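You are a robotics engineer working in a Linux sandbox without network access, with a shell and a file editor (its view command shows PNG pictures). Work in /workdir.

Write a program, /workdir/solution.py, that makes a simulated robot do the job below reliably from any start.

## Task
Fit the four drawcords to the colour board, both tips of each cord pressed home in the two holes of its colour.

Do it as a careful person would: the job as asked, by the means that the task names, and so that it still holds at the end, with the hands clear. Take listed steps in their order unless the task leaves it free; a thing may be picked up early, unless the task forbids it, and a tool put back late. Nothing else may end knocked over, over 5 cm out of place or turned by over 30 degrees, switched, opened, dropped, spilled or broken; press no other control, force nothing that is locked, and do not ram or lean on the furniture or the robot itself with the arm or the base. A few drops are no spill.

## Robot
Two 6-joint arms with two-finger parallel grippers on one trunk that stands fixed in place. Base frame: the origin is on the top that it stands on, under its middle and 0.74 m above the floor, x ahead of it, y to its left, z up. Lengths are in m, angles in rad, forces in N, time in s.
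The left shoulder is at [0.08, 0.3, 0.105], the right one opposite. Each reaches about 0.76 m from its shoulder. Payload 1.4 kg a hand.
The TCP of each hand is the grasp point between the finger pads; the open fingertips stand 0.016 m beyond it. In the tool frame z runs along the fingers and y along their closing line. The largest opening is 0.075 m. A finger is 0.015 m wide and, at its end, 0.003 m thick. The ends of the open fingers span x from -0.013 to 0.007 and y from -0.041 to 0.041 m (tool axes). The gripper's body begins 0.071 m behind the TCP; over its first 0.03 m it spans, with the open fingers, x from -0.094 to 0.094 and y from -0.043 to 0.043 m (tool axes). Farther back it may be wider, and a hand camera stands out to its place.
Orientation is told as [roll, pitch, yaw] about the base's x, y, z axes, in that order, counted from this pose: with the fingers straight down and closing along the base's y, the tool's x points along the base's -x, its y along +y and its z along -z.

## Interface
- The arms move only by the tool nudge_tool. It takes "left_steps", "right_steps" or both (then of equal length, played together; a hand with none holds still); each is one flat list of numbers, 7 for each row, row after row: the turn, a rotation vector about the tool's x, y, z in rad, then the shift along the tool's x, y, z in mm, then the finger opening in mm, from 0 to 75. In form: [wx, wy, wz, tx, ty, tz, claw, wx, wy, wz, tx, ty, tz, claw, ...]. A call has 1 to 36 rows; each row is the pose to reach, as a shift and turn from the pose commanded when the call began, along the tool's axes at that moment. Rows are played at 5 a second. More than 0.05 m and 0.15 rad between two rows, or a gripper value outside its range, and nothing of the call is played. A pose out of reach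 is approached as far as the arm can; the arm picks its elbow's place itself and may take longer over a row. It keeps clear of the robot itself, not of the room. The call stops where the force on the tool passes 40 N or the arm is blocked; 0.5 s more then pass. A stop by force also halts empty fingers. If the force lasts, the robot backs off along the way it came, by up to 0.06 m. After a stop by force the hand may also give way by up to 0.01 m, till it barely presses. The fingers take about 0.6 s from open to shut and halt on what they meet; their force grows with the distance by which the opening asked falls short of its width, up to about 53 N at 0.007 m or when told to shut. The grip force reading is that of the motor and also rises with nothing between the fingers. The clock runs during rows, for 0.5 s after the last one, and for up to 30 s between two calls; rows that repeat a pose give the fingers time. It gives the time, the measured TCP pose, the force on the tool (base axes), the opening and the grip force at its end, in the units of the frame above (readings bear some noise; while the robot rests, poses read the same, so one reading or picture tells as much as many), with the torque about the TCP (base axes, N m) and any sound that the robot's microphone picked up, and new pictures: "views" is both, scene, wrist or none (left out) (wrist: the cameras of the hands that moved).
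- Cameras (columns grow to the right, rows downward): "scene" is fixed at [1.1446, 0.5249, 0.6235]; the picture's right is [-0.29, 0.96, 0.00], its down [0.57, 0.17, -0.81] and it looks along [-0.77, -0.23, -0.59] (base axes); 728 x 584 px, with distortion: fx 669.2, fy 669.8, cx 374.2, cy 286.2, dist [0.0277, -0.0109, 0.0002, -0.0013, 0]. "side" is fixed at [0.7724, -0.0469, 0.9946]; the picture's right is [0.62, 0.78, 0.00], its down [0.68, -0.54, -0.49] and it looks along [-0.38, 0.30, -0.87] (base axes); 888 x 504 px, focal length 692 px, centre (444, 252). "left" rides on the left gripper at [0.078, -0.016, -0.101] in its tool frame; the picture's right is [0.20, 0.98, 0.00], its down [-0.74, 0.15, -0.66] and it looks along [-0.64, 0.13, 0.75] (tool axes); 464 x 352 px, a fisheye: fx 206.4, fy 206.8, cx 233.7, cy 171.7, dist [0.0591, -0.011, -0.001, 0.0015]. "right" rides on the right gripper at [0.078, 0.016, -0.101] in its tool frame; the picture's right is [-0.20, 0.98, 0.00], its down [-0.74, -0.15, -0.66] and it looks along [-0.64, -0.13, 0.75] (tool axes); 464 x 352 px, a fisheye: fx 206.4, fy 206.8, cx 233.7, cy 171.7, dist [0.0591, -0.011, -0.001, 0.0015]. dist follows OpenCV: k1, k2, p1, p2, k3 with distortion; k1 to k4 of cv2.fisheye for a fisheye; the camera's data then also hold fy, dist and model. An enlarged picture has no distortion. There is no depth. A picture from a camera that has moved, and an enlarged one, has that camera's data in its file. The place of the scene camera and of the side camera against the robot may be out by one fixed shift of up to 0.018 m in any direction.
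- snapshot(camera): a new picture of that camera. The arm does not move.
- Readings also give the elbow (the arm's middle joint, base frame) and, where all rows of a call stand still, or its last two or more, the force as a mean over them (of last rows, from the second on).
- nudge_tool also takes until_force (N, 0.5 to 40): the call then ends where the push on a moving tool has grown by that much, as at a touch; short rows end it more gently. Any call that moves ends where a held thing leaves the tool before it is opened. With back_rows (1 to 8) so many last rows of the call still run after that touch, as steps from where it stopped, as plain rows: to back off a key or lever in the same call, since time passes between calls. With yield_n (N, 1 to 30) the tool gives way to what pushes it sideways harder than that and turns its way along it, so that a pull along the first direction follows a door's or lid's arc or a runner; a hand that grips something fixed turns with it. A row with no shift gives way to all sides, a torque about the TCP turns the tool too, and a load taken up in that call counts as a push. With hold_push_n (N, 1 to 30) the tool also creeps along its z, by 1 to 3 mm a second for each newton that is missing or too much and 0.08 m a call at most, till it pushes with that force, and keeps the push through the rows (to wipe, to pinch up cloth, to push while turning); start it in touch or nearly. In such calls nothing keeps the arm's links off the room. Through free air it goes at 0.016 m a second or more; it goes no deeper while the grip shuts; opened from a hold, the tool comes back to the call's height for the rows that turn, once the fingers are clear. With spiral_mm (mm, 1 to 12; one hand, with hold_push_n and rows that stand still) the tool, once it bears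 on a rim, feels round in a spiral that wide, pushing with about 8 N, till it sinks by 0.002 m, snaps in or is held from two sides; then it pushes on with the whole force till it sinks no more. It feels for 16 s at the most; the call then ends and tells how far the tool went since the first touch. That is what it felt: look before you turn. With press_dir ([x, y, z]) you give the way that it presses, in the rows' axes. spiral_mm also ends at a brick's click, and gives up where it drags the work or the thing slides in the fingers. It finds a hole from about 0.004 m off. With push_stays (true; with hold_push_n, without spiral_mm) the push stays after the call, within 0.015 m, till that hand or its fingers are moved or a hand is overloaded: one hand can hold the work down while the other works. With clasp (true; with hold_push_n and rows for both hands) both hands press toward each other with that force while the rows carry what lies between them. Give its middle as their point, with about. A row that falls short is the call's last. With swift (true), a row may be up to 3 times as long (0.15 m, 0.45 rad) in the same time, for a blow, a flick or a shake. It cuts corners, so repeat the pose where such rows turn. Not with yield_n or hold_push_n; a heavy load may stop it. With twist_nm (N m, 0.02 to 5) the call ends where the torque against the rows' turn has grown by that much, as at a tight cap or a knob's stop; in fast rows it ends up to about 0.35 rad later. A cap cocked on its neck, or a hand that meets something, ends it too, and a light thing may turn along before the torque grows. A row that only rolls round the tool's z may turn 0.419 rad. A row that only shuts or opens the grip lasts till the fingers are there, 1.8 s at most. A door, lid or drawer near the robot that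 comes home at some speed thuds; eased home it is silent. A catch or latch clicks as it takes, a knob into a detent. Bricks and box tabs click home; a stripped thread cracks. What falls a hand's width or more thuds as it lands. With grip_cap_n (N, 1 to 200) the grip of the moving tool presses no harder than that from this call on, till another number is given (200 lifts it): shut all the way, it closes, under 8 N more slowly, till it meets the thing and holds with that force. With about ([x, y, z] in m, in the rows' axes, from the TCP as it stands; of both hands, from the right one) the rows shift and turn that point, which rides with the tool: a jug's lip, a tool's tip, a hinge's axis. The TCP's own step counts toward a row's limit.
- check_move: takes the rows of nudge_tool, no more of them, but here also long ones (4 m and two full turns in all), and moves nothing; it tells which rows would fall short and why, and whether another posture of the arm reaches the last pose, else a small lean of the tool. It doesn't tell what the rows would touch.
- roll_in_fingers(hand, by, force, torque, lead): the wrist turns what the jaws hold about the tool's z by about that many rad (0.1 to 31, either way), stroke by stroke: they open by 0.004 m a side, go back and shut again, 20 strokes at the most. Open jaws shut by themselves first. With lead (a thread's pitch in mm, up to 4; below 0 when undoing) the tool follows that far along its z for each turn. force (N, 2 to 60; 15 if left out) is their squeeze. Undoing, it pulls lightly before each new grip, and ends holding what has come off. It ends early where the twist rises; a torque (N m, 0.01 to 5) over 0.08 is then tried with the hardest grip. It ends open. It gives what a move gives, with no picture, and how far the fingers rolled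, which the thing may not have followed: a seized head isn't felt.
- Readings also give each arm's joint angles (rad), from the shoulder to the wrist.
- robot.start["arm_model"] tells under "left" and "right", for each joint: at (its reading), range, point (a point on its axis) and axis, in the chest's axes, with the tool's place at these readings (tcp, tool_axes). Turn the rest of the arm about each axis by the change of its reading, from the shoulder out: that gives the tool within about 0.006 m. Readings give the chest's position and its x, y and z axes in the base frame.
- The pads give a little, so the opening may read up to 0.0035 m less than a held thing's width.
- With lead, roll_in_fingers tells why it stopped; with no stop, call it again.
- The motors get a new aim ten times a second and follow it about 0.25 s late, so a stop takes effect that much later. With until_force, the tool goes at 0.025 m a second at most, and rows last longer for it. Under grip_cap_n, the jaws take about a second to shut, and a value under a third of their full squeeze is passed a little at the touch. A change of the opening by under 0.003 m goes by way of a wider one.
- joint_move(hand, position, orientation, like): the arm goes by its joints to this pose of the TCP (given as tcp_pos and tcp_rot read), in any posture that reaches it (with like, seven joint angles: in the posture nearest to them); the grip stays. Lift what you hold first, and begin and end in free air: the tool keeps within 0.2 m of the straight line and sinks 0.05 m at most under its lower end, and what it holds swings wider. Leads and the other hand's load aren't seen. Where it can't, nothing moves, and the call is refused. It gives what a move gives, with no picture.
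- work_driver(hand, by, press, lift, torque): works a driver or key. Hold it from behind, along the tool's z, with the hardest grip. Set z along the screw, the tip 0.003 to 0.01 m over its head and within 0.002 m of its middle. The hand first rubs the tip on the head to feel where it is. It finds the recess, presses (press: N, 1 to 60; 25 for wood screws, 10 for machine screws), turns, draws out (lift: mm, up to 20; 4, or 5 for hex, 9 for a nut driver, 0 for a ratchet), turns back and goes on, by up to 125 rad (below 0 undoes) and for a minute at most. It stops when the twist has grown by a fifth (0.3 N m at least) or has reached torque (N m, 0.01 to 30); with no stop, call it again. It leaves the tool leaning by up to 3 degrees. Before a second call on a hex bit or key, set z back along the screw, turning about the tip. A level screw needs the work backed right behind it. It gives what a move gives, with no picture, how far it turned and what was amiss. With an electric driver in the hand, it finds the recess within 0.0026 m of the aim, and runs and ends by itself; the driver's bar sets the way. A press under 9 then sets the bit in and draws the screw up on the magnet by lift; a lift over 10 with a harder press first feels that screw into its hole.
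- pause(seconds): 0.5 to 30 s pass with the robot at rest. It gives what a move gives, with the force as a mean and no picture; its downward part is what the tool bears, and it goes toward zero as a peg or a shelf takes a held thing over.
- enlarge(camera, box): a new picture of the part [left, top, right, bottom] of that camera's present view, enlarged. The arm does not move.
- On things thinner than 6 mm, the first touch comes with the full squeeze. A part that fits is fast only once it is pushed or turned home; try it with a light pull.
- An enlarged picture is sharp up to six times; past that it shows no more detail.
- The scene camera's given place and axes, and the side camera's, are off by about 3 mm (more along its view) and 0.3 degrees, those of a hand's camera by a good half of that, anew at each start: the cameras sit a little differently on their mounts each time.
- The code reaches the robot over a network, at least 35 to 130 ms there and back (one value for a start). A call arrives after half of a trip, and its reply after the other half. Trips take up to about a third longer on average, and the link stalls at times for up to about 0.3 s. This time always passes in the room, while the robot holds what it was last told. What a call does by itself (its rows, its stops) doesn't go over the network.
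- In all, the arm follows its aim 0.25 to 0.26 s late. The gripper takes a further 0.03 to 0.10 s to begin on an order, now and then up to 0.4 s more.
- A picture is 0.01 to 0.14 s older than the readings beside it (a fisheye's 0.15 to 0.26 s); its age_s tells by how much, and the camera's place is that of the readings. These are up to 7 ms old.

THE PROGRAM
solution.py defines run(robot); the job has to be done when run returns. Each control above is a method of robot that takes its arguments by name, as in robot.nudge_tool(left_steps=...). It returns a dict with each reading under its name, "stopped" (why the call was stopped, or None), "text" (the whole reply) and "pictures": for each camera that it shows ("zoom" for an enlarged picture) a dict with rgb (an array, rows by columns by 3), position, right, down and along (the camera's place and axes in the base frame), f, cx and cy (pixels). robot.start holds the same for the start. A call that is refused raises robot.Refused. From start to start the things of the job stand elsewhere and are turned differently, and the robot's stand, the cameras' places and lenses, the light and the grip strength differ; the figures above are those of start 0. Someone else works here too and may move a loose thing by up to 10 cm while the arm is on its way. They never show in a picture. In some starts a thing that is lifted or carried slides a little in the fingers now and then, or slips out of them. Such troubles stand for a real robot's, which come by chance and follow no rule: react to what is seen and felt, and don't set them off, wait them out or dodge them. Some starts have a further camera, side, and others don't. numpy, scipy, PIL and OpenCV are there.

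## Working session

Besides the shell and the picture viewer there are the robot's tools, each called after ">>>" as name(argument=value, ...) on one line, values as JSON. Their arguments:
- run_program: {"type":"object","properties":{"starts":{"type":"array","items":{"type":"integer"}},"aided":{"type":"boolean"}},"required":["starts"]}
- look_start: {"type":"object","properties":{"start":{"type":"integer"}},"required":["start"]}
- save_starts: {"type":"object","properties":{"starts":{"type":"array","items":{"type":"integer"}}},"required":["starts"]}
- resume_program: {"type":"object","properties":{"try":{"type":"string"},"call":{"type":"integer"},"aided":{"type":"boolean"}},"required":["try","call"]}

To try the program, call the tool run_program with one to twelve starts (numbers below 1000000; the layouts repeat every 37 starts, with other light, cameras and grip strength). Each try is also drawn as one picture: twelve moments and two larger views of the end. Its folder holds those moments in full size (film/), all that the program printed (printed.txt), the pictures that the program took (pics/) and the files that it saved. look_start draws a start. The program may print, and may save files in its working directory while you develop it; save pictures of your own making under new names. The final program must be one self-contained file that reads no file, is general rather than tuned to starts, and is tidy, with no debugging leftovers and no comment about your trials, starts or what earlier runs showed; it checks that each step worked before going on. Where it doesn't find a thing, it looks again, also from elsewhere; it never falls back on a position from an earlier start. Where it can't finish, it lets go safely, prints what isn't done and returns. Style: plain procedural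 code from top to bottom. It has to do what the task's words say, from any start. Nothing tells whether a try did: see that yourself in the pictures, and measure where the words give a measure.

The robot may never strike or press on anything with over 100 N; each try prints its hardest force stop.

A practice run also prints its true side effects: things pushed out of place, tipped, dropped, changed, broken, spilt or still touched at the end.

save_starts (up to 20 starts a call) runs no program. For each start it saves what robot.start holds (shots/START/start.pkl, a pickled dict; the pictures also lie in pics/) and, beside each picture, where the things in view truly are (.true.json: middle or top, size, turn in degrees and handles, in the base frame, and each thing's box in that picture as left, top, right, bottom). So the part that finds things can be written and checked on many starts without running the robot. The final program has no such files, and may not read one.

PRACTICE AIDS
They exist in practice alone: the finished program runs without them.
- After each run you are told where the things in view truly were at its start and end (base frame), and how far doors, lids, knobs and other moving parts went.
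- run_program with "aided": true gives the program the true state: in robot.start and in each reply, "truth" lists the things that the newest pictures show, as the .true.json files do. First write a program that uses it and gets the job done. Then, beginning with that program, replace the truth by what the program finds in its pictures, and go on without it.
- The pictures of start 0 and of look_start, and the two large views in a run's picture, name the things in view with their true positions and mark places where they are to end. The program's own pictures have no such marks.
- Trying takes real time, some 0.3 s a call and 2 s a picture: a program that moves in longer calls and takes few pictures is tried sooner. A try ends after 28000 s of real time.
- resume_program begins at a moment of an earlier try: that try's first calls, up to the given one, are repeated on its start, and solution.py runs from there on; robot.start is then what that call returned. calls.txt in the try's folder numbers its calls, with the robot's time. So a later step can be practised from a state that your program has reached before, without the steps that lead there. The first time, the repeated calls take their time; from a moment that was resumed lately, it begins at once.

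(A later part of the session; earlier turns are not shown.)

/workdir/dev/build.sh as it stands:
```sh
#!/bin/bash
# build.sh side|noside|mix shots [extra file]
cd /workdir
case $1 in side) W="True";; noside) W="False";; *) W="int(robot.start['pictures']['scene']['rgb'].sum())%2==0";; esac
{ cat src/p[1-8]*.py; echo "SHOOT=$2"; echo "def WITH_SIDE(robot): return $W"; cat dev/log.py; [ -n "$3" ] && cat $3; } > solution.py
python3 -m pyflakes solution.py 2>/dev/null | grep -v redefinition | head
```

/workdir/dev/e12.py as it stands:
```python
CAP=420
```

```bash
cd /workdir; sed -n 1,400p src/p8_task.py
```

```text
# ---------------------------------------------------------------- looking for a cord

def free_holes(colour):
    return [k for k in (2 * colour, 2 * colour + 1) if k not in S.seated]


def lane(colour):
    """The free direction from a colour's inner hole in which its cord can lie until the second tip is taken."""
    hole, azimuths = HOLES[2 * colour + 1] * [1, 1, 0], np.arange(30, 81, 5) * DEG
    patch = np.stack(combinations(np.arange(.1, LANE + .01, .012), [-.02, 0, .02], [0]), 1)
    patch = hole + patch @ turn(UP, azimuths).transpose(0, 2, 1)
    cost = (azimuths - 68 * DEG) ** 2 + 10 * np.maximum(.02 - cell(S.open_table, patch).min(1), 0)
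    cost += 10 * np.maximum(.025 - cKDTree(other_cords(colour)).query(patch)[0].min(1), 0)
    return azimuths[cost.argmin()]


def places_round(place, reach, heights, step=.003):
    span = np.arange(-reach, reach + step / 2, step)
    return np.stack(combinations(place[0] + span, place[1] + span, np.arange(*heights, step)), 1)


def close_views(place, radius):
    """Enlarged views of a place from the fixed cameras and, if it is near, from the hand's."""
    views = list(S.fixed.values())
    if np.linalg.norm(camera_pose(S.q)[0] - place) < .33:
        views.append(hand_view())
    return [zoom for zoom in (enlarged(view, place, radius) for view in views) if zoom]


def viewpoint(place, azimuth, slope, nearest=.2):
    """Motor angles from which the hand's camera sees a place, as nearly as may be toward an azimuth at a slope from plumb."""
    turns, lean, distance, ahead, aside = combinations(np.arange(-105, 106, 15) * DEG, np.r_[-60:-15:10, 0:35:15] * DEG,
                                                       [nearest, nearest + .06], [-.5, -.2], [-.3, .1, .5])
    R = leaning(outward(place) + turns, lean)
    sight = apply(R, unit(np.c_[ahead, aside, np.ones(len(R))]))
    p = place - sight * distance[:, None] - R @ S.mount[0]
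    q = motor_angles(p, R)
    rigid, soft = clearances(p, R, S.opening)
    astray = np.linalg.norm(sight - heading(azimuth) * np.sin(slope) + UP * np.cos(slope), axis=1)
    cost = 10 * (spare(q) < .04) + 10 * (rigid < .02) + 100 * (.03 - soft) + 2 * distance + 2 * astray + .3 * abs(aside - .1)
    return within_range(q[np.argmin(cost + .12 * abs(q - S.q).sum(1))])


def stand_back(aside=0.):
    """Draw the arm up and back, out of the cameras' way."""
    out = outward(np.zeros(3))
    travel(within_range(motor_angles(turn(UP, out) @ [-.13, aside, .23], leaning(out + 3 * aside, 25 * DEG))))


def chart_cords(views):
    """Add to S.lying the places where these views show the cords that have no tip in the board."""
    places = table_grid()[S.open_table > -.01]
    places[:, 2] = surface(places) + CORD_RADIUS
    offsets = abs(places[:, None, :2] - HOLES[:, :2])
    printed = (np.linalg.norm(offsets, axis=2) < RING + .004) | (offsets < [.005, .045]).all(2) & (abs(places[:, 1:2]) < .045)
    for colour in range(4):
        for view in views if len(free_holes(colour)) == 2 else []:
            near = np.linalg.norm(places - view['position'], axis=1) < (.4 if view['camera'] == 'left' else 9)
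            near = places[near & ~printed[:, 2 * colour:2 * colour + 2].any(1)]
            S.lying[colour] = np.r_[S.lying[colour], near[sample(colour_mask(view, colour), project(view, near), 0) > 0]]


def overview(aside=0.):
    stand_back(aside)
    views = fixed_views() + [hand_view()]
    tiles = [enlarged(view, np.array([*xy, 0]), .16) for view in views[:-1] for xy in ((-.22, -.05), (0, -.06), (.22, -.05), (.07, .16))]
    S.lying = [np.zeros((0, 3))] * 4
    chart_cords([tile for tile in tiles if tile] + views[-1:])
    D_chart()  #D
    return views


def other_cords(colour):
    return np.concatenate([np.full((1, 3), 9.)] + [points for k, points in enumerate(S.lying) if k != colour])


def lies_on_board(colour):
    points = S.lying[colour]
    return len(np.unique(points[(abs(points[:, :2]) < BOARD_HALF - .006).all(1)], axis=0)) > 15


def trace_cords(views):
    """Set S.shapes to the places that these views, from different sides, show the cords on the board to fill."""
    places = np.stack(combinations(np.arange(-.22, .3, .004), np.arange(-.19, .28, .004), np.arange(.005, .21, .004)), 1)
    places = places[places[:, 2] > surface(places) + .003]
    colours = sorted({k // 2 for k in S.seated})
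    hits, sights = np.zeros((len(places), len(colours))), np.zeros((len(places), len(colours), 3))
    for view in views if colours else []:
        u, sight = project(view, places), places - view['position']
        ground = sample(view['pale'], u, 0)
        misses = np.stack([map_coordinates(cv2.distanceTransform(np.uint8(colour_mask(view, colour) == 0), cv2.DIST_L2, 3),
                                           u.T[::-1], order=0, cval=1e4) for colour in colours], 1)
        misses *= np.linalg.norm(sight, axis=1, keepdims=True) / view['f']
        hits += np.where(misses < .002, 1, -99 * (ground[:, None] & (misses > .003)))
        sights += (misses < .002)[..., None] * unit(sight)[:, None]
        possible = (hits >= 0).any(1)
        places, hits, sights = places[possible], hits[possible], sights[possible]
    filled = (hits >= max(2, .55 * len(views))) & (np.linalg.norm(sights, axis=2) < .96 * hits)
    for colour, points in zip(colours, (places[mask] for mask in filled.T)):
        groups = np.unique(np.floor(points / .008), axis=0, return_inverse=True)[1].ravel()
        if len(points) > 40:
            S.shapes[colour] = np.array([points[groups == i].mean(0) for i in range(groups.max() + 1)])


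def look_round(place):
    """Trace the cords on the board from three sides. Gives the wide views, and enlarged ones of what is near a place."""
    wide, close = [], []
    for azimuth in (50, -20, -95):
        travel(viewpoint(place, azimuth * DEG, 32 * DEG, .27))
        wide.append(hand_view())
        close.append(enlarged(wide[-1], place, .1))
        if len(wide) == 2:
            fixed = [enlarged(view, place + UP * .04, .15) for view in S.fixed.values()]
    wide, close = ([view for view in views + fixed if view] for views in (wide, close))
    trace_cords(wide)
    D_shapes(wide)  #D
    return wide, close


def examine(colour, place, azimuths):
    """The loose tips of a colour round a place, looked at toward one azimuth after another until their poses are sure.

    An azimuth of None leaves the arm where it is.
    """
    places = places_round(place, .069, (.006, max(place[2] + .02, .065)))
    places = places[(places[:, 2] > surface(places) + .002) & (places[:, 2] < np.maximum(surface(places) + .038, place[2] + .02))]
    views, tips = [], []
    for azimuth in azimuths:
        if azimuth is not None:
            travel(viewpoint(place, azimuth, 35 * DEG))
        views = [view for view in views if view['camera'] == 'left'] + close_views(place, .08)
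        tips = find_tips(views, colour, places, resting if colour in S.shapes else lying_flat)
        D_tips('examine', views, tips)  #D
        flat = [tip for tip in tips if colour not in S.shapes and tip.centre[2] < .009 and abs(tip.axis[2]) < .2]
        for tip in flat:
            tip.axis = tip.axis if seen_in_depth(tip) else unit(tip.axis * [1, 1, 0])
        sure = [tip for tip in tips if seen_in_depth(tip) or any(tip is other for other in flat)]
        if sure or (azimuth is not None and not tips):
            return sure
    return tips


def find_second_tip(colour):
    """The loose tip of a cord whose other tip is seated, or None."""
    wide, close = look_round(HOLES[2 * colour + 1] + [.03, .075, 0])
    places = S.shapes[colour]
    tips = [tip for tip in find_tips(close, colour, places, resting) if seen_in_depth(tip)]
    D_tips('second', close, tips)  #D
    for rough in [] if tips else find_tips(wide, colour, places, resting)[:2]:
        tips = tips or examine(colour, rough.centre, outward(rough.centre) + np.array([-70, 0, 70]) * DEG)
    tips = tips or locate(colour, overview())
    if tips:
        S.shapes[colour] = places[np.linalg.norm(places - tips[0].centre, axis=1) > .028]
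    return tips[0] if tips else None


def locate(colour, views):
    """The loose tips of a cord: by these views, then with the arm out of the way on either side, then from all round."""
    table = table_grid()[S.open_table > -.03]
    table[:, 2] = surface(table) + TIP_RADIUS
    axes = turn(UP, outward(np.zeros(3)))
    spots = [axes @ [*xy, 0] for xy in ((0, 0), (-.1, -.2), (.15, -.1), (.22, .1), (0, .2), (-.15, -.05))]
    for attempt in range(3 + len(spots)):
        if attempt > 2:
            travel(viewpoint(spots[attempt - 3], outward(spots[attempt - 3]), 20 * DEG))
            views = [hand_view()]
            chart_cords(views)
        elif attempt:
            views = overview(.13 * (-1) ** attempt)
        found = []
        for view in views:
            if view['camera'] != 'left':
                found += find_tips([view], colour, table, lying_flat)
            elif not found:
                found += find_tips([view], colour, table[np.linalg.norm(table - view['position'], axis=1) < .35], lying_flat)
        found.sort(key=lambda tip: tip.cost)
        D_tips('rough', [], found)  #D
        tips = []
        for _ in range(2):
            if found and len(tips) < 2:
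                place = np.mean([tip.centre for tip in found if np.linalg.norm(tip.centre - found[0].centre) < .07], 0)
                found = [tip for tip in found if np.linalg.norm(tip.centre - place) > .06]
                azimuths = [None] if tips else [None, *(outward(place) + np.array([0, 70, -70]) * DEG)]
                tips += examine(colour, place, azimuths)
        if tips:
            return tips[:2]
    return []


# ---------------------------------------------------------------- gripping

def stands(thing):
    return thing.axis[2] < -.5


def slant_of(axis):
    """The angle from the fingers to an axis in tool axes; positive where it runs off away from the camera."""
    return np.arctan2(-axis[..., 0], axis[..., 2])


def grip_place(thing, R):
    """The TCP that puts the pads on the back of a tip's straight part, or on a cord, the fingertips just off the ground."""
    along = np.interp(abs(slant_of(thing.axis @ R)), np.array([34, 39, 55, 70]) * DEG, [-.006, -.0085, -.0085, -.003])
    p = thing.centre + (thing.radius == TIP_RADIUS) * along[..., None] * thing.axis - R @ PAD
    corners = [(p + R @ [x, side * thing.radius, .0155])[..., 2] for x in (-.005, .0055) for side in (-1, 1)]
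    return p + UP * np.clip(surface(thing.centre) + .0005 - np.min(corners, 0), 0, .012)[..., None]


def grips(thing, slants):
    """Reachable, clear tool poses that take a tip or a piece of cord between the pads, each with a cost."""
    standing, limp = stands(thing), thing.radius == CORD_RADIUS
    most_skew = 22 if standing else 62 if limp and thing.colour not in S.shapes else 11
    opening, way = WIDE if standing or limp else OPEN, .06 if standing else .035
    turns, lean, tilt = combinations(np.arange(0, 360, 10) * DEG, np.arange(-50, 51, 5) * DEG, np.arange(-30, 31, 10) * DEG)
    R = turn(UP, np.arctan2(thing.axis[1], thing.axis[0]) + turns) @ turn([1, 0, 0], tilt) @ turn([0, 1, 0], -lean) @ np.diag([-1., 1, -1])
    slant, skew = slant_of(thing.axis @ R), np.arcsin(np.minimum(abs(R[:, :, 1] @ thing.axis), 1))
    p = grip_place(thing, R)
    back = unit(UP * (not standing) - R[:, :, 2] * (standing or limp))
    room = np.minimum(spare(motor_angles(p, R)), spare(motor_angles(p + way * back, R)))
    cost = (3 if standing else .5 if limp else 6) * skew ** 2 + (.5 if standing else 3) * tilt ** 2 + np.maximum(.2 - room, 0)
    keep = (slant > slants[0]) & (slant < slants[1]) & (skew < most_skew * DEG) & (room > .01)
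    p, R, back, slant, cost = p[keep], R[keep], back[keep], slant[keep], cost[keep]
    if not keep.any():
        return []
    for distance in np.linspace(0, way, 4):
        rigid, soft = clearances(p + distance * back, R, opening)
        cost += np.where(rigid > .0015, 20 * np.maximum(.005 - rigid, 0) + 15 * np.maximum(.01 - soft, 0), np.inf)
    own = S.lying[thing.colour]
    aside = np.linalg.norm(np.cross(own - thing.centre, thing.axis), axis=1) > 2 * thing.radius + .008
    for clutter, across in ((own[aside | limp], [-1, 1]), (other_cords(thing.colour), np.linspace(-1, 1, 7))):
        jaws = np.stack(combinations([-.002, .006], np.multiply(across, opening / 2 + .002), [.014]), 1)
        gap = cKDTree(clutter).query(p[:, None] + jaws @ R.transpose(0, 2, 1))[0].min(1)
        cost += 100 * np.maximum(.005 - gap, 0)
    for place, axes in S.failed:
        cost += .3 * (np.linalg.norm(p - place, axis=1) < .015) * (np.linalg.norm(rotvec(R @ axes.T), axis=1) < .25)
    return [SimpleNamespace(thing=thing, p=p[i], R=R[i], back=back[i], way=way, opening=opening, slant=slant[i], cost=cost[i])
            for i in np.nonzero(np.isfinite(cost))[0]]


def seating_grip(tips):
    """The best grip from which one of these tips can go straight into a hole, or None."""
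    options = [grip for tip in tips for grip in grips(tip, (14 * DEG, 43 * DEG))]
    for grip in options:
        grip.cost += 4 * (grip.slant - 32 * DEG) ** 2
    return min((grip for grip in options if grip.cost < 1.5), key=lambda grip: grip.cost, default=None)


def upright_grip(tip, hole):
    """The best grip on a tip on the board that needs little turning to press it into a hole, or None."""
    axis = np.array([-np.sin(32 * DEG), 0, np.cos(32 * DEG)])
    pose = seating_pose(SimpleNamespace(centre=PAD + .006 * axis, axis=axis), hole)
    options = [grip for grip in grips(tip, (10 * DEG, 46 * DEG)) if pose and grip.R[:, 1] @ pose.R[:, 1] > np.cos(55 * DEG)]
    for grip in options:
        grip.cost += 3 * (grip.slant - 30 * DEG) ** 2 + .3 * np.linalg.norm(rotvec(grip.R @ pose.R.T))
    return min(options, key=lambda grip: grip.cost, default=None)


def look_again(thing):
    """The thing as it is seen with the hand over it, placed for the hand's error there; None if it has gone."""
    if thing.radius == CORD_RADIUS and thing.colour in S.shapes:
        tip = look_again(thing.tip)
        return tip and neck(tip)
    if thing.radius == CORD_RADIUS:
        view = hand_view()
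        near = places_round(thing.centre, .012, (thing.centre[2], thing.centre[2] + .0005), .001)
        near = near[sample(view['label'], project(view, near), 0) == thing.colour + 1]
        return SimpleNamespace(**dict(vars(thing), centre=near.mean(0) - S.error)) if len(near) > 25 else None
    stay = near_to(thing.centre, thing.axis, *((.002, .07) if stands(thing) else ()))
    views = close_views(thing.centre, .03)
    tip = views and fit_tip(views, thing.colour, thing.centre, thing.axis, lambda c, a: stay(c, a) + resting(c, a) * (not stands(thing)))
    D_tips('again', views, [tip] if views else [])  #D
    if not views or tip.bare.max() > .35 or tip.proof.max() < (.1 if stands(thing) else .48):
        return None
    if np.linalg.norm(tip.centre - thing.centre) > .012 or tip.axis @ thing.axis < .96:
        return None
    tip.centre = tip.centre + tip.shifts[-1] * (views[-1]['camera'] == 'left') - S.error
    return tip


def neck(tip):
    """The piece of cord just behind a tip."""
    return SimpleNamespace(colour=tip.colour, radius=CORD_RADIUS, centre=tip.centre - .026 * tip.axis, axis=tip.axis, tip=tip)


def take(grip):
    """Go to a grip, look once more, and close the fingers. Gives what is held, in tool axes, or None."""
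    D_say('take', grip.thing.radius, 'slant', round(grip.slant / DEG), 'cost', round(grip.cost, 2), np.round(grip.R[:, 2], 2), mm(grip.p))  #D
    R, S.opening = grip.R, grip.opening
    arrived = travel(motor_angles(grip.p + grip.way * grip.back, R))
    thing = arrived and look_again(grip.thing)
    if not thing:
        return None
    p = grip_place(thing, R)
    low = thing.centre[2] - surface(thing.centre) < .011
    if np.linalg.norm(creep(p + .02 * grip.back, R)) > .0025:
        creep(p + .015 * grip.back, R)
    straight(p - UP * .004 * low, R, .25)
    D_state('down', p)  #D
    width = set_fingers(0)
    D_state('shut', p)  #D
    if abs(width - (.011 if thing.radius == TIP_RADIUS else .001)) > .0024:
        D_shot('missed', p, .08)  #D
        let_go(grip.back)
        return None
    tcp, R = hand()
    if low:
        tcp[2] = p[2]
    return SimpleNamespace(colour=thing.colour, centre=(thing.centre - tcp) @ R * [1, 0, 1],
                           axis=unit(thing.axis @ R * [1, 0, 1]), width=width)


def still_held(held):
    return abs(S.reply['left_opening'] - held.width) < .002


def ease():
    play([S.q + S.lag.mean(0)], .5)


def let_go(back=None):
    """Ease off, open the fingers a little and draw them away, backward unless told otherwise."""
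    ease()
    set_fingers(OPEN)
    p, R = hand()
    straight(p + .07 * (-R[:, 2] if back is None else back), R, rest=0)


def lift(height):
    p, R = hand()
    straight(p * [1, 1, 0] + UP * height, R, .7, 0)


# ---------------------------------------------------------------- laying a cord where its tips can be gripped

def cord_pieces(tip):
    """Short pieces of the cord that lies by this tip, flat on the table."""
    points = S.lying[tip.colour]
    distance = np.linalg.norm(points - tip.centre, axis=1)
    points = points[(distance > .05) & (distance < .2) & (abs(points[:, :2]) > BOARD_HALF + .02).any(1)]
    pieces = []
    for point in points:
        near = points[np.linalg.norm(points - point, axis=1) < .012]
        if len(near) < 7 or any(np.linalg.norm(piece.centre - point) < .012 for piece in pieces):
            continue
        spread, axes = np.linalg.eigh(np.cov(near.T))
        if spread[2] > 4 * spread[1] and np.linalg.norm(near.mean(0) - point) < .003:
            pieces.append(SimpleNamespace(colour=tip.colour, centre=near.mean(0), axis=axes[:, 2], radius=CORD_RADIUS))
    return pieces


def lay_out(grip, tips):
    """A turn and a shift that bring a gripped cord onto free table with a tip easy to grip, and their cost; or None."""
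    tip = grip.thing if grip.thing.radius == TIP_RADIUS else tips[0]
    span = np.arange(-.27, .28, .015)
    x, y, azimuth = combinations(span, span[span > 0], np.arange(-90, 91, 15) * DEG)
    goal = np.c_[x, y, x * 0 + TIP_RADIUS]
    cost = azimuth ** 2 * .3 + np.hypot(x, y)
    azimuth = azimuth + outward(goal)
    R = turn(UP, azimuth - np.arctan2(tip.axis[1], tip.axis[0]))
    shift = goal - R @ (tip.centre * [1, 1, 0] + UP * (TIP_RADIUS + surface(grip.thing.centre)))
    later = spare(motor_angles(goal + UP * .004, leaning(azimuth, 50 * DEG + 0 * azimuth)))
    cost += 3 * np.maximum(.25 - later, 0) + (later < .05)
    room = [spare(motor_angles(R @ grip.p + shift + UP * height, R @ grip.R)) for height in (0, .1)]
    cost += np.maximum(.2 - np.min(room, 0), 0)
    patch = np.stack(combinations(np.arange(-.15, .041, .019), np.arange(-.025, .026, .0125), [0]), 1)
    patch = goal[:, None] + patch @ turn(UP, azimuth).transpose(0, 2, 1)
    others = np.array([other.centre for other in tips]) @ R.transpose(0, 2, 1) + shift[:, None]
    patch = np.concatenate([patch, others, (R @ grip.p + shift)[:, None]], 1)
    keep = (np.min(room, 0) > .02) & (cell(S.open_table, patch).min(1) > .03)
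    off_board = (abs(patch[..., :2]) - BOARD_HALF).max(2).min(1)
    keep &= off_board > .025
    if not keep.any():
        return None
    cost = (cost + 10 * np.maximum(.05 - off_board, 0))[keep]
    cost += 30 * np.maximum(.035 - cKDTree(other_cords(tip.colour)).query(patch[keep])[0].min(1), 0)
    i = cost.argmin()
    return SimpleNamespace(grip=grip, R=R[keep][i], shift=shift[keep][i], cost=cost[i] + grip.cost)


def lay_down(plan, held, tips):
    """Carry a gripped cord, let its hanging tips land and draw the rest out flat from there."""
    grip = plan.grip
    p, R = plan.R @ grip.p + plan.shift, plan.R @ grip.R
    hanging = [tip.centre - grip.p for tip in tips if tip is not grip.thing]
    away = plan.R @ (np.mean(hanging or [np.zeros(3)], 0) + .04 * tips[0].axis) * [1, 1, 0]
    reach = .2 if grip.thing.radius == TIP_RADIUS else .13
    lift(.22)
    travel(within_range(motor_angles(p + away + UP * .22, R)), .22, pace=.7)
    if still_held(held):
        t = np.linspace(0, np.pi / 2, 9)[:, None]
        go(within_range(motor_angles(p + away * (1 - np.sin(t)) + UP * (.003 + reach * (1 - t / t[-1])), R)), .5)
    let_go()
    D_shot('laid', p, .16)  #D
    return p, R


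def put_down(held):
    """Lay a cord that hangs from a held tip on free table, or let go if there is none."""
    R, axis = leaning(0., 45 * DEG), np.array([1., 0, 0])
    tips = [SimpleNamespace(colour=held.colour, radius=TIP_RADIUS, centre=axis + UP * TIP_RADIUS + R[:, 1] * apart, axis=axis)
```

```bash
cd /workdir; sed -n 401,800p src/p8_task.py
```

```text
            for apart in (0, .045)]
    plan = still_held(held) and lay_out(SimpleNamespace(thing=tips[0], p=grip_place(tips[0], R) + UP * .003, R=R, cost=0), tips)
    if plan:
        S.failed.append(lay_down(plan, held, tips))
    else:
        let_go()


def shift_cord(tips):
    """Move a whole cord, by a tip or else by the cord near its middle. Tells whether a way to do so was found."""
    options = []
    for thing in tips + cord_pieces(tips[0]):
        nearest = min(np.linalg.norm(thing.centre - tip.centre) for tip in tips)
        for slants in ((30 * DEG, 150 * DEG), (-150 * DEG, -30 * DEG)):
            found = grips(thing, slants)
            for grip in found:
                grip.cost += .5 * (1 + grip.R[2, 2]) + (thing.radius == CORD_RADIUS) * (.7 - 4 * min(nearest, .13))
            options += sorted(found, key=lambda grip: grip.cost)[:1]
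    options.sort(key=lambda grip: grip.cost)
    plans = [plan for plan in (lay_out(grip, tips) for grip in options[:10]) if plan]
    if not plans:
        return False
    plan = min(plans, key=lambda plan: plan.cost)
    D_say('shift to', mm(plan.R @ plan.grip.p + plan.shift), round(rotvec(plan.R)[2] / DEG), 'cost', round(plan.cost, 2))  #D
    held = take(plan.grip)
    S.failed.append((plan.grip.p, plan.grip.R))
    if held:
        lay_down(plan, held, tips)
    return True


# ---------------------------------------------------------------- fitting a tip

def pin_of(held):
    return held.centre + PIN_END * held.axis


def pin_place(held):
    p, R = hand()
    return p + S.error + R @ pin_of(held)


def hand_for(held, place, R):
    """The TCP that puts a held tip's pin at a place."""
    return place - S.error - R @ pin_of(held)


def bring_pin(held, place, R, rest=2):
    return straight(hand_for(held, place, R), R, .4, rest)


def seating_pose(held, hole, before=None):
    """The tool's axes for pressing a held tip into a hole, or None. Stays near the given axes if any."""
    slant = slant_of(held.axis)
    azimuths, slack = combinations(np.arange(-180, 180, 5) * DEG, np.array([0, 1.5, 3, 5]) * DEG)
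    R = leaning(azimuths, np.sign(slant) * slack - slant)
    p = HOLES[hole] - UP * (PIN_END - SHOULDER) - R @ pin_of(held)
    room = np.minimum(spare(motor_angles(p, R)), spare(motor_angles(p + UP * .06, R)) + .03)
    rigid, soft = clearances(p, R, OPEN, hole // 2)
    cost = 100 * np.maximum(.004 - rigid, 0) + 10 * np.maximum(.015 - soft, 0) + 2 * slack + 20 * slack ** 2 + np.maximum(.25 - room, 0)
    cost += .3 * R[:, 0, 1] ** 2
    if before is not None:
        turned = np.linalg.norm(rotvec(R @ before.T), axis=1)
        cost += .2 * turned
    cost[(room < .03) | (rigid < -.003) | (R[:, 0, 2] < 0)] = np.inf
    i = cost.argmin()
    return SimpleNamespace(R=R[i], cost=cost[i]) if cost[i] < 100 else None


def beside_hole(hole, R):
    return HOLES[hole] * [1, .7, 1] - R[:, 2] * [.02, .02, 0]


def over_hole(held, hole, R):
    """The TCP that holds a tip over the board beside a hole."""
    return hand_for(held, beside_hole(hole, R) + UP * .018, R)


def draw_in(held, hole, R):
    """Let a held cord's other tip down at the far end of its lane, and lay the cord from there to its inner hole."""
    landing = HOLES[hole] * [1, 1, 0] + (LANE + .005) * heading(lane(held.colour))
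    azimuth = outward(landing) - 10 * DEG
    start = landing + .05 * heading(azimuth) + UP * HANGING
    lift(HANGING)
    travel(within_range(motor_angles(start, leaning(azimuth, 50 * DEG))), HANGING, pace=.7)
    if still_held(held):
        lift(HANGING - .04)
        end = over_hole(held, hole, R) + UP * .01
        glide(bow(hand()[0], (.25 * landing + .75 * end) * [1, 1.3, 0] + UP * .16, end), motor_angles(end, R))
    return still_held(held)


def push(held, place, R, force):
    """Send the pin to a depth of its own length under a place, and push on by a force. Gives how far down it is."""
    home = motor_angles(hand_for(held, place - UP * (PIN_END - SHOULDER), R), R)
    p, axes, _, _ = chain(home + errors().offset)
    per_newton = -jacobian(home + errors().offset, p + axes @ pin_of(held))[2] / STIFFNESS
    play([home + S.trail + force * per_newton], .15)
    return BOARD_TOP - pin_place(held)[2]


def aim(held, place, R, heights):
    """Bring the pin down over a place, correcting on the way until it is there."""
    for height in heights:
        creep(hand_for(held, place + UP * height, R), R)
        if height < .005 and np.linalg.norm((pin_place(held) - place)[:2]) < .0008:
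            break
    S.trail = np.clip(S.command - S.q, -1.5 * LAG, 1.5 * LAG)


def look_in_hand(held):
    """Measure how the tip sits in the fingers, given how far out its pin stands."""
    p, R = hand()
    views = close_views(p + R @ held.centre, .03)
    p, R = hand()
    p = p + S.error
    stay, pin = near_to(p + R @ held.centre, R @ held.axis, .003, .1), pin_place(held)

    def between_pads(centres, axes):
        misses = (centres - p) @ R[:, 1] / .0012, axes @ R[:, 1] / .03, (centres[:, 2] + PIN_END * axes[:, 2] - pin[2]) / .0015
        return stay(centres, axes) + .03 * sum(miss ** 2 for miss in misses)

    tip = fit_tip(views, held.colour, p + R @ held.centre, R @ held.axis, between_pads)
    D_tips('in hand', views, [tip], (held, p, R))  #D
    if tip.proof.max() > .15:
        held.centre, held.axis = (tip.centre - p) @ R, tip.axis @ R


def feel_board(held, place, R):
    """Touch the board with the pin, which tells how far out the pin stands."""
    aim(held, place, R, (.01,))
    for _ in range(2):
        depth = push(held, place, R, 5)
        D_say('touch', mm(depth), S.reply['left_force'])  #D
        held.centre = held.centre + (UP * (depth - GIVE)) @ R
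        if depth < .007:
            break
    bring_pin(held, place + UP * .006, R)


def press_home(held, hole, R, offsets):
    """Try the pin at these offsets from where the hole is seen; once it sinks in, press till it snaps."""
    S.snapped = False
    for k, offset in enumerate(offsets):
        place = HOLES[hole] + offset
        if k == 0:
            bring_pin(held, place + UP * .008, R)
            hand_view()
        aim(held, place, R, (.006, .004, .003, .003, .003))
        D_pin('aim', held, hole)  #D
        for force in (5, 12, 18, 25):
            depth = push(held, place, R, force)
            D_pin(f'press {force}', held, hole)  #D
            if S.snapped or depth < GIVE + .0015:
                break
        if S.snapped or not still_held(held) or depth > GIVE + .0015:
            break
        bring_pin(held, place + UP * .005, R, rest=0)
    return S.snapped


def seat(held, hole, R):
    """Seat a tip that is held near its hole; looks and feels anew after a miss."""
    ring = heading(np.arange(6) * 60 * DEG)
    for offsets in ([0], [0, *ring * .0022], [0, *ring * .004]):
        straight(over_hole(held, hole, R), R, .4, 0)
        if not still_held(held):
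            return False
        feel_board(held, beside_hole(hole, R), R)
        look_in_hand(held)
        pose = still_held(held) and seating_pose(held, hole, R)
        if not pose:
            return False
        R = pose.R
        D_say('seating', hole, np.round(R[:, 2], 2), round(pose.cost, 2))  #D
        if press_home(held, hole, R, offsets):
            S.seated.add(hole)
            return True
        ease()
        bring_pin(held, pin_place(held) * [1, 1, 0] + UP * (BOARD_TOP + .012), R)
    return False


def fit_first(held):
    """Seat the tip by which a cord is held in its inner hole, with the other left lying in its lane."""
    hole = 2 * held.colour + 1
    pose = seating_pose(held, hole)
    if not (pose and draw_in(held, hole, pose.R) and seat(held, hole, pose.R)):
        put_down(held)
        return False
    let_go()
    S.lying[held.colour] = np.zeros((0, 3))
    guess_shape(held.colour)
    return True


def swing_to(held, p, R):
    """Take a tip whose cord is fast at the other end to a pose, by way of the air over that end if it has far to go or turn."""
    fast = HOLES[free_holes(held.colour)[0] ^ 1]
    start, goal = hand()[0], within_range(motor_angles(p, R))
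    if np.linalg.norm(p - start) < .13 and abs(goal - S.q)[5] < 1.2 and min(p[1], start[1]) > BOARD_HALF[1]:
        glide(bow(start, (start + p) / 2 + UP * .06, p), goal)
        return
    if abs(goal - S.q)[5] < .9 and abs(start[0] - fast[0]) < .035 and 0 < start[1] - fast[1] < .1 and p[1] < 0:
        raised = np.r_[start[:2], p[2]]
        glide(np.r_[np.linspace(start, raised, 4)[1:], bow(raised, (raised + p) / 2 - [.09, 0, 0], p)], goal)
        return
    top = fast + [0, .01, .16]
    above = motor_angles(top, leaning(outward(top) + 25 * DEG, 45 * DEG))
    glide(bow(start, np.r_[start[:2], top[2] - .015], top), np.r_[above[:5], (2 * S.q[5] + goal[5]) / 3])
    glide(np.linspace(top, top, 5), np.r_[above[:5], (S.q[5] + 3 * goal[5]) / 4])
    glide(bow(top, np.r_[p[:2], top[2] - .03], p), goal)


def resting_pose(colour, centre, axis):
    """The tool's pose that lays a tip, held so, at the end of its lane, with a cost; or None."""
    direction, slant = lane(colour), slant_of(axis)
    azimuths = np.arange(-20, 101, 10) * DEG
    R = laying(azimuths, slant)
    p = HOLES[2 * colour + 1] * [1, 1, 0] + LANE * heading(direction) + UP * (TIP_RADIUS + .002) - R @ centre
    room = np.minimum(spare(motor_angles(p, R)), spare(motor_angles(p + UP * .04, R)))
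    rigid, soft = clearances(p + UP * .002, R, OPEN, colour)
    cost = .4 * (azimuths + .2) ** 2 + 3 * np.maximum(.15 - room, 0) + 100 * np.maximum(.003 - rigid, 0) + 5 * np.maximum(.015 - soft, 0)
    cost[(room < 0) | (rigid < -.005)] = np.inf
    i = cost.argmin()
    return SimpleNamespace(p=p[i], R=R[i], cost=cost[i]) if np.isfinite(cost[i]) else None


def lay_in_lane(held):
    """Lay a cord's second tip flat at the end of its lane, and let go."""
    pose = still_held(held) and resting_pose(held.colour, held.centre, held.axis)
    if pose:
        swing_to(held, pose.p + UP * .015, pose.R)
        straight(pose.p, pose.R, .3)
    let_go()
    guess_shape(held.colour)
    return bool(pose)


def moving_grip(tip):
    """The best grip by which a cord's second tip can be laid in its lane, or None."""
    options = []
    for thing in (tip, neck(tip)):
        for slants in ((40 * DEG, 130 * DEG), (-125 * DEG, -55 * DEG)):
            options += sorted(grips(thing, slants), key=lambda grip: grip.cost)[:15]
    for grip in options:
        pose = resting_pose(tip.colour, (grip.thing.centre - grip.p) @ grip.R, grip.thing.axis @ grip.R)
        grip.cost += .3 * (grip.thing is not tip) + (pose.cost if pose else np.inf)
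    return min((grip for grip in options if grip.cost < 3), key=lambda grip: grip.cost, default=None)


def fit_second(held, hole):
    """Seat a cord's second tip; if that fails, it is laid back in its lane."""
    pose = seating_pose(held, hole)
    if pose:
        swing_to(held, over_hole(held, hole, pose.R), pose.R)
    if not (pose and seat(held, hole, pose.R)):
        lay_in_lane(held)
        return False
    let_go()
    guess_shape(held.colour)
    return True


def pull_out(hole):
    """Draw a cord's only seated tip out of the board again. Gives what is held, or None."""
    colour, centre = hole // 2, HOLES[hole] + UP * SHOULDER
    S.seated.remove(hole)
    S.shapes[colour] = S.shapes[colour][np.linalg.norm(S.shapes[colour] - centre, axis=1) > .028]
    grip = upright_grip(SimpleNamespace(colour=colour, radius=TIP_RADIUS, centre=centre, axis=-UP), hole)
    held = grip and take(grip)
    S.popped = False
    if held:
        p, R = hand()
        straight(p + UP * .04, R, .25)
        if still_held(held):
            S.popped = False
            del S.shapes[colour]
            return held
        let_go()
    S.seated.add(hole)
    return None


# ---------------------------------------------------------------- the job

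def start_cord(colour, shift):
    """Seat a loose cord's first tip, or else bring that nearer: clear the board of another cord, or shift this one.

    Tells whether it got on; None if there is no way to.
    """
    views = overview()
    for other in range(4):
        tips = locate(other, views) if other != colour and lies_on_board(other) and S.cleared.count(other) < 3 else []
        if tips and shift_cord(tips):
            S.cleared.append(other)
            return True
    tips = locate(colour, views)
    if not tips:
        return None
    grip = seating_grip(tips)
    if (shift or not grip) and shift_cord(tips):
        return True
    if not grip:
        return None
    held = take(grip)
    S.failed.append((grip.p, grip.R))
    return bool(held) and fit_first(held)


def finish_cord(colour, hole, shift):
    """Seat a cord's second tip, or else lay it where it is easier to grip.

    Tells whether it got on; None if there is no way to.
    """
    tip = find_second_tip(colour)
    grip = tip and seating_grip([tip])
    other = tip and (shift or not grip or grip.cost > .8) and moving_grip(tip)
    if other and grip and not shift and other.cost > grip.cost + .3:
        other = None
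    if not (other or grip):
        return None
    held = take(other or grip)
    S.failed.append(((other or grip).p, (other or grip).R))
    return bool(held) and (lay_in_lane(held) if other else fit_second(held, hole))


def fit_cord(colour):
    """Work on one cord until both its tips are in, or until no way is left.

    If the second tip cannot be had, the first is drawn out and the cord laid out anew.
    """
    misses = 0
    for _ in range(14):
        holes = free_holes(colour)
        if not holes:
            return
        if len(holes) == 2:
            got_on = start_cord(colour, misses > 1)
            if got_on is None:
                return
        else:
            got_on = finish_cord(colour, holes[0], misses > 1) if misses < 4 else None
            if got_on is None:
                held = pull_out(holes[0] ^ 1)
                got_on = bool(held) and fit_first(held)
        misses = 0 if got_on else misses + 1
        if S.popped:
            check_board()


def check_board():
    """Look at every tip that was heard to snap in; one that is seen not to be home counts as loose again."""
    S.popped = False
    views = look_round(UP * .03)[1]
    for hole in sorted(S.seated):
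        S.seated.remove(hole)
        home = HOLES[hole] + UP * SHOULDER
        tip = fit_tip(views, hole // 2, home, -UP, near_to(home, -UP, .003, .05))
        D_tips(f'check {hole}', views, [tip])  #D
        if np.median(tip.bare) < .12 and tip.proof.max() > .2 and np.linalg.norm(tip.centre - home) < .005:
            S.seated.add(hole)
    S.shapes = {colour: shape for colour, shape in S.shapes.items() if len(free_holes(colour)) < 2}


def run(robot):
    begin(robot)
    if not find_board() or not survey():
        print('Not done: the colour board was not found, no cord is fitted.')
        return
    # The hand leans toward the board's green end when it presses, so the far colours go first.
    for _ in range(2):
        for colour in (3, 2, 1, 0):
            if free_holes(colour):
                fit_cord(colour)
                check_board()
        if len(S.seated) == len(HOLES):
            print('Done: all four cords are fitted.')
            return
    for colour, name in enumerate(COLOURS):
        if free_holes(colour):
            print(f'Not done: {len(free_holes(colour))} of the {name} cord\'s tips are not in the board.')
```

```bash
cd /workdir; nproc; free -g; echo "CAP=620" > dev/e12.py; dev/build.sh mix 1 dev/e12.py; python3 -c "import ast;ast.parse(open('solution.py').read())"
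```

```text
2
               total        used        free      shared  buff/cache   available
Mem:               3           0           3           0           0           3
Swap:              0           0           0
```

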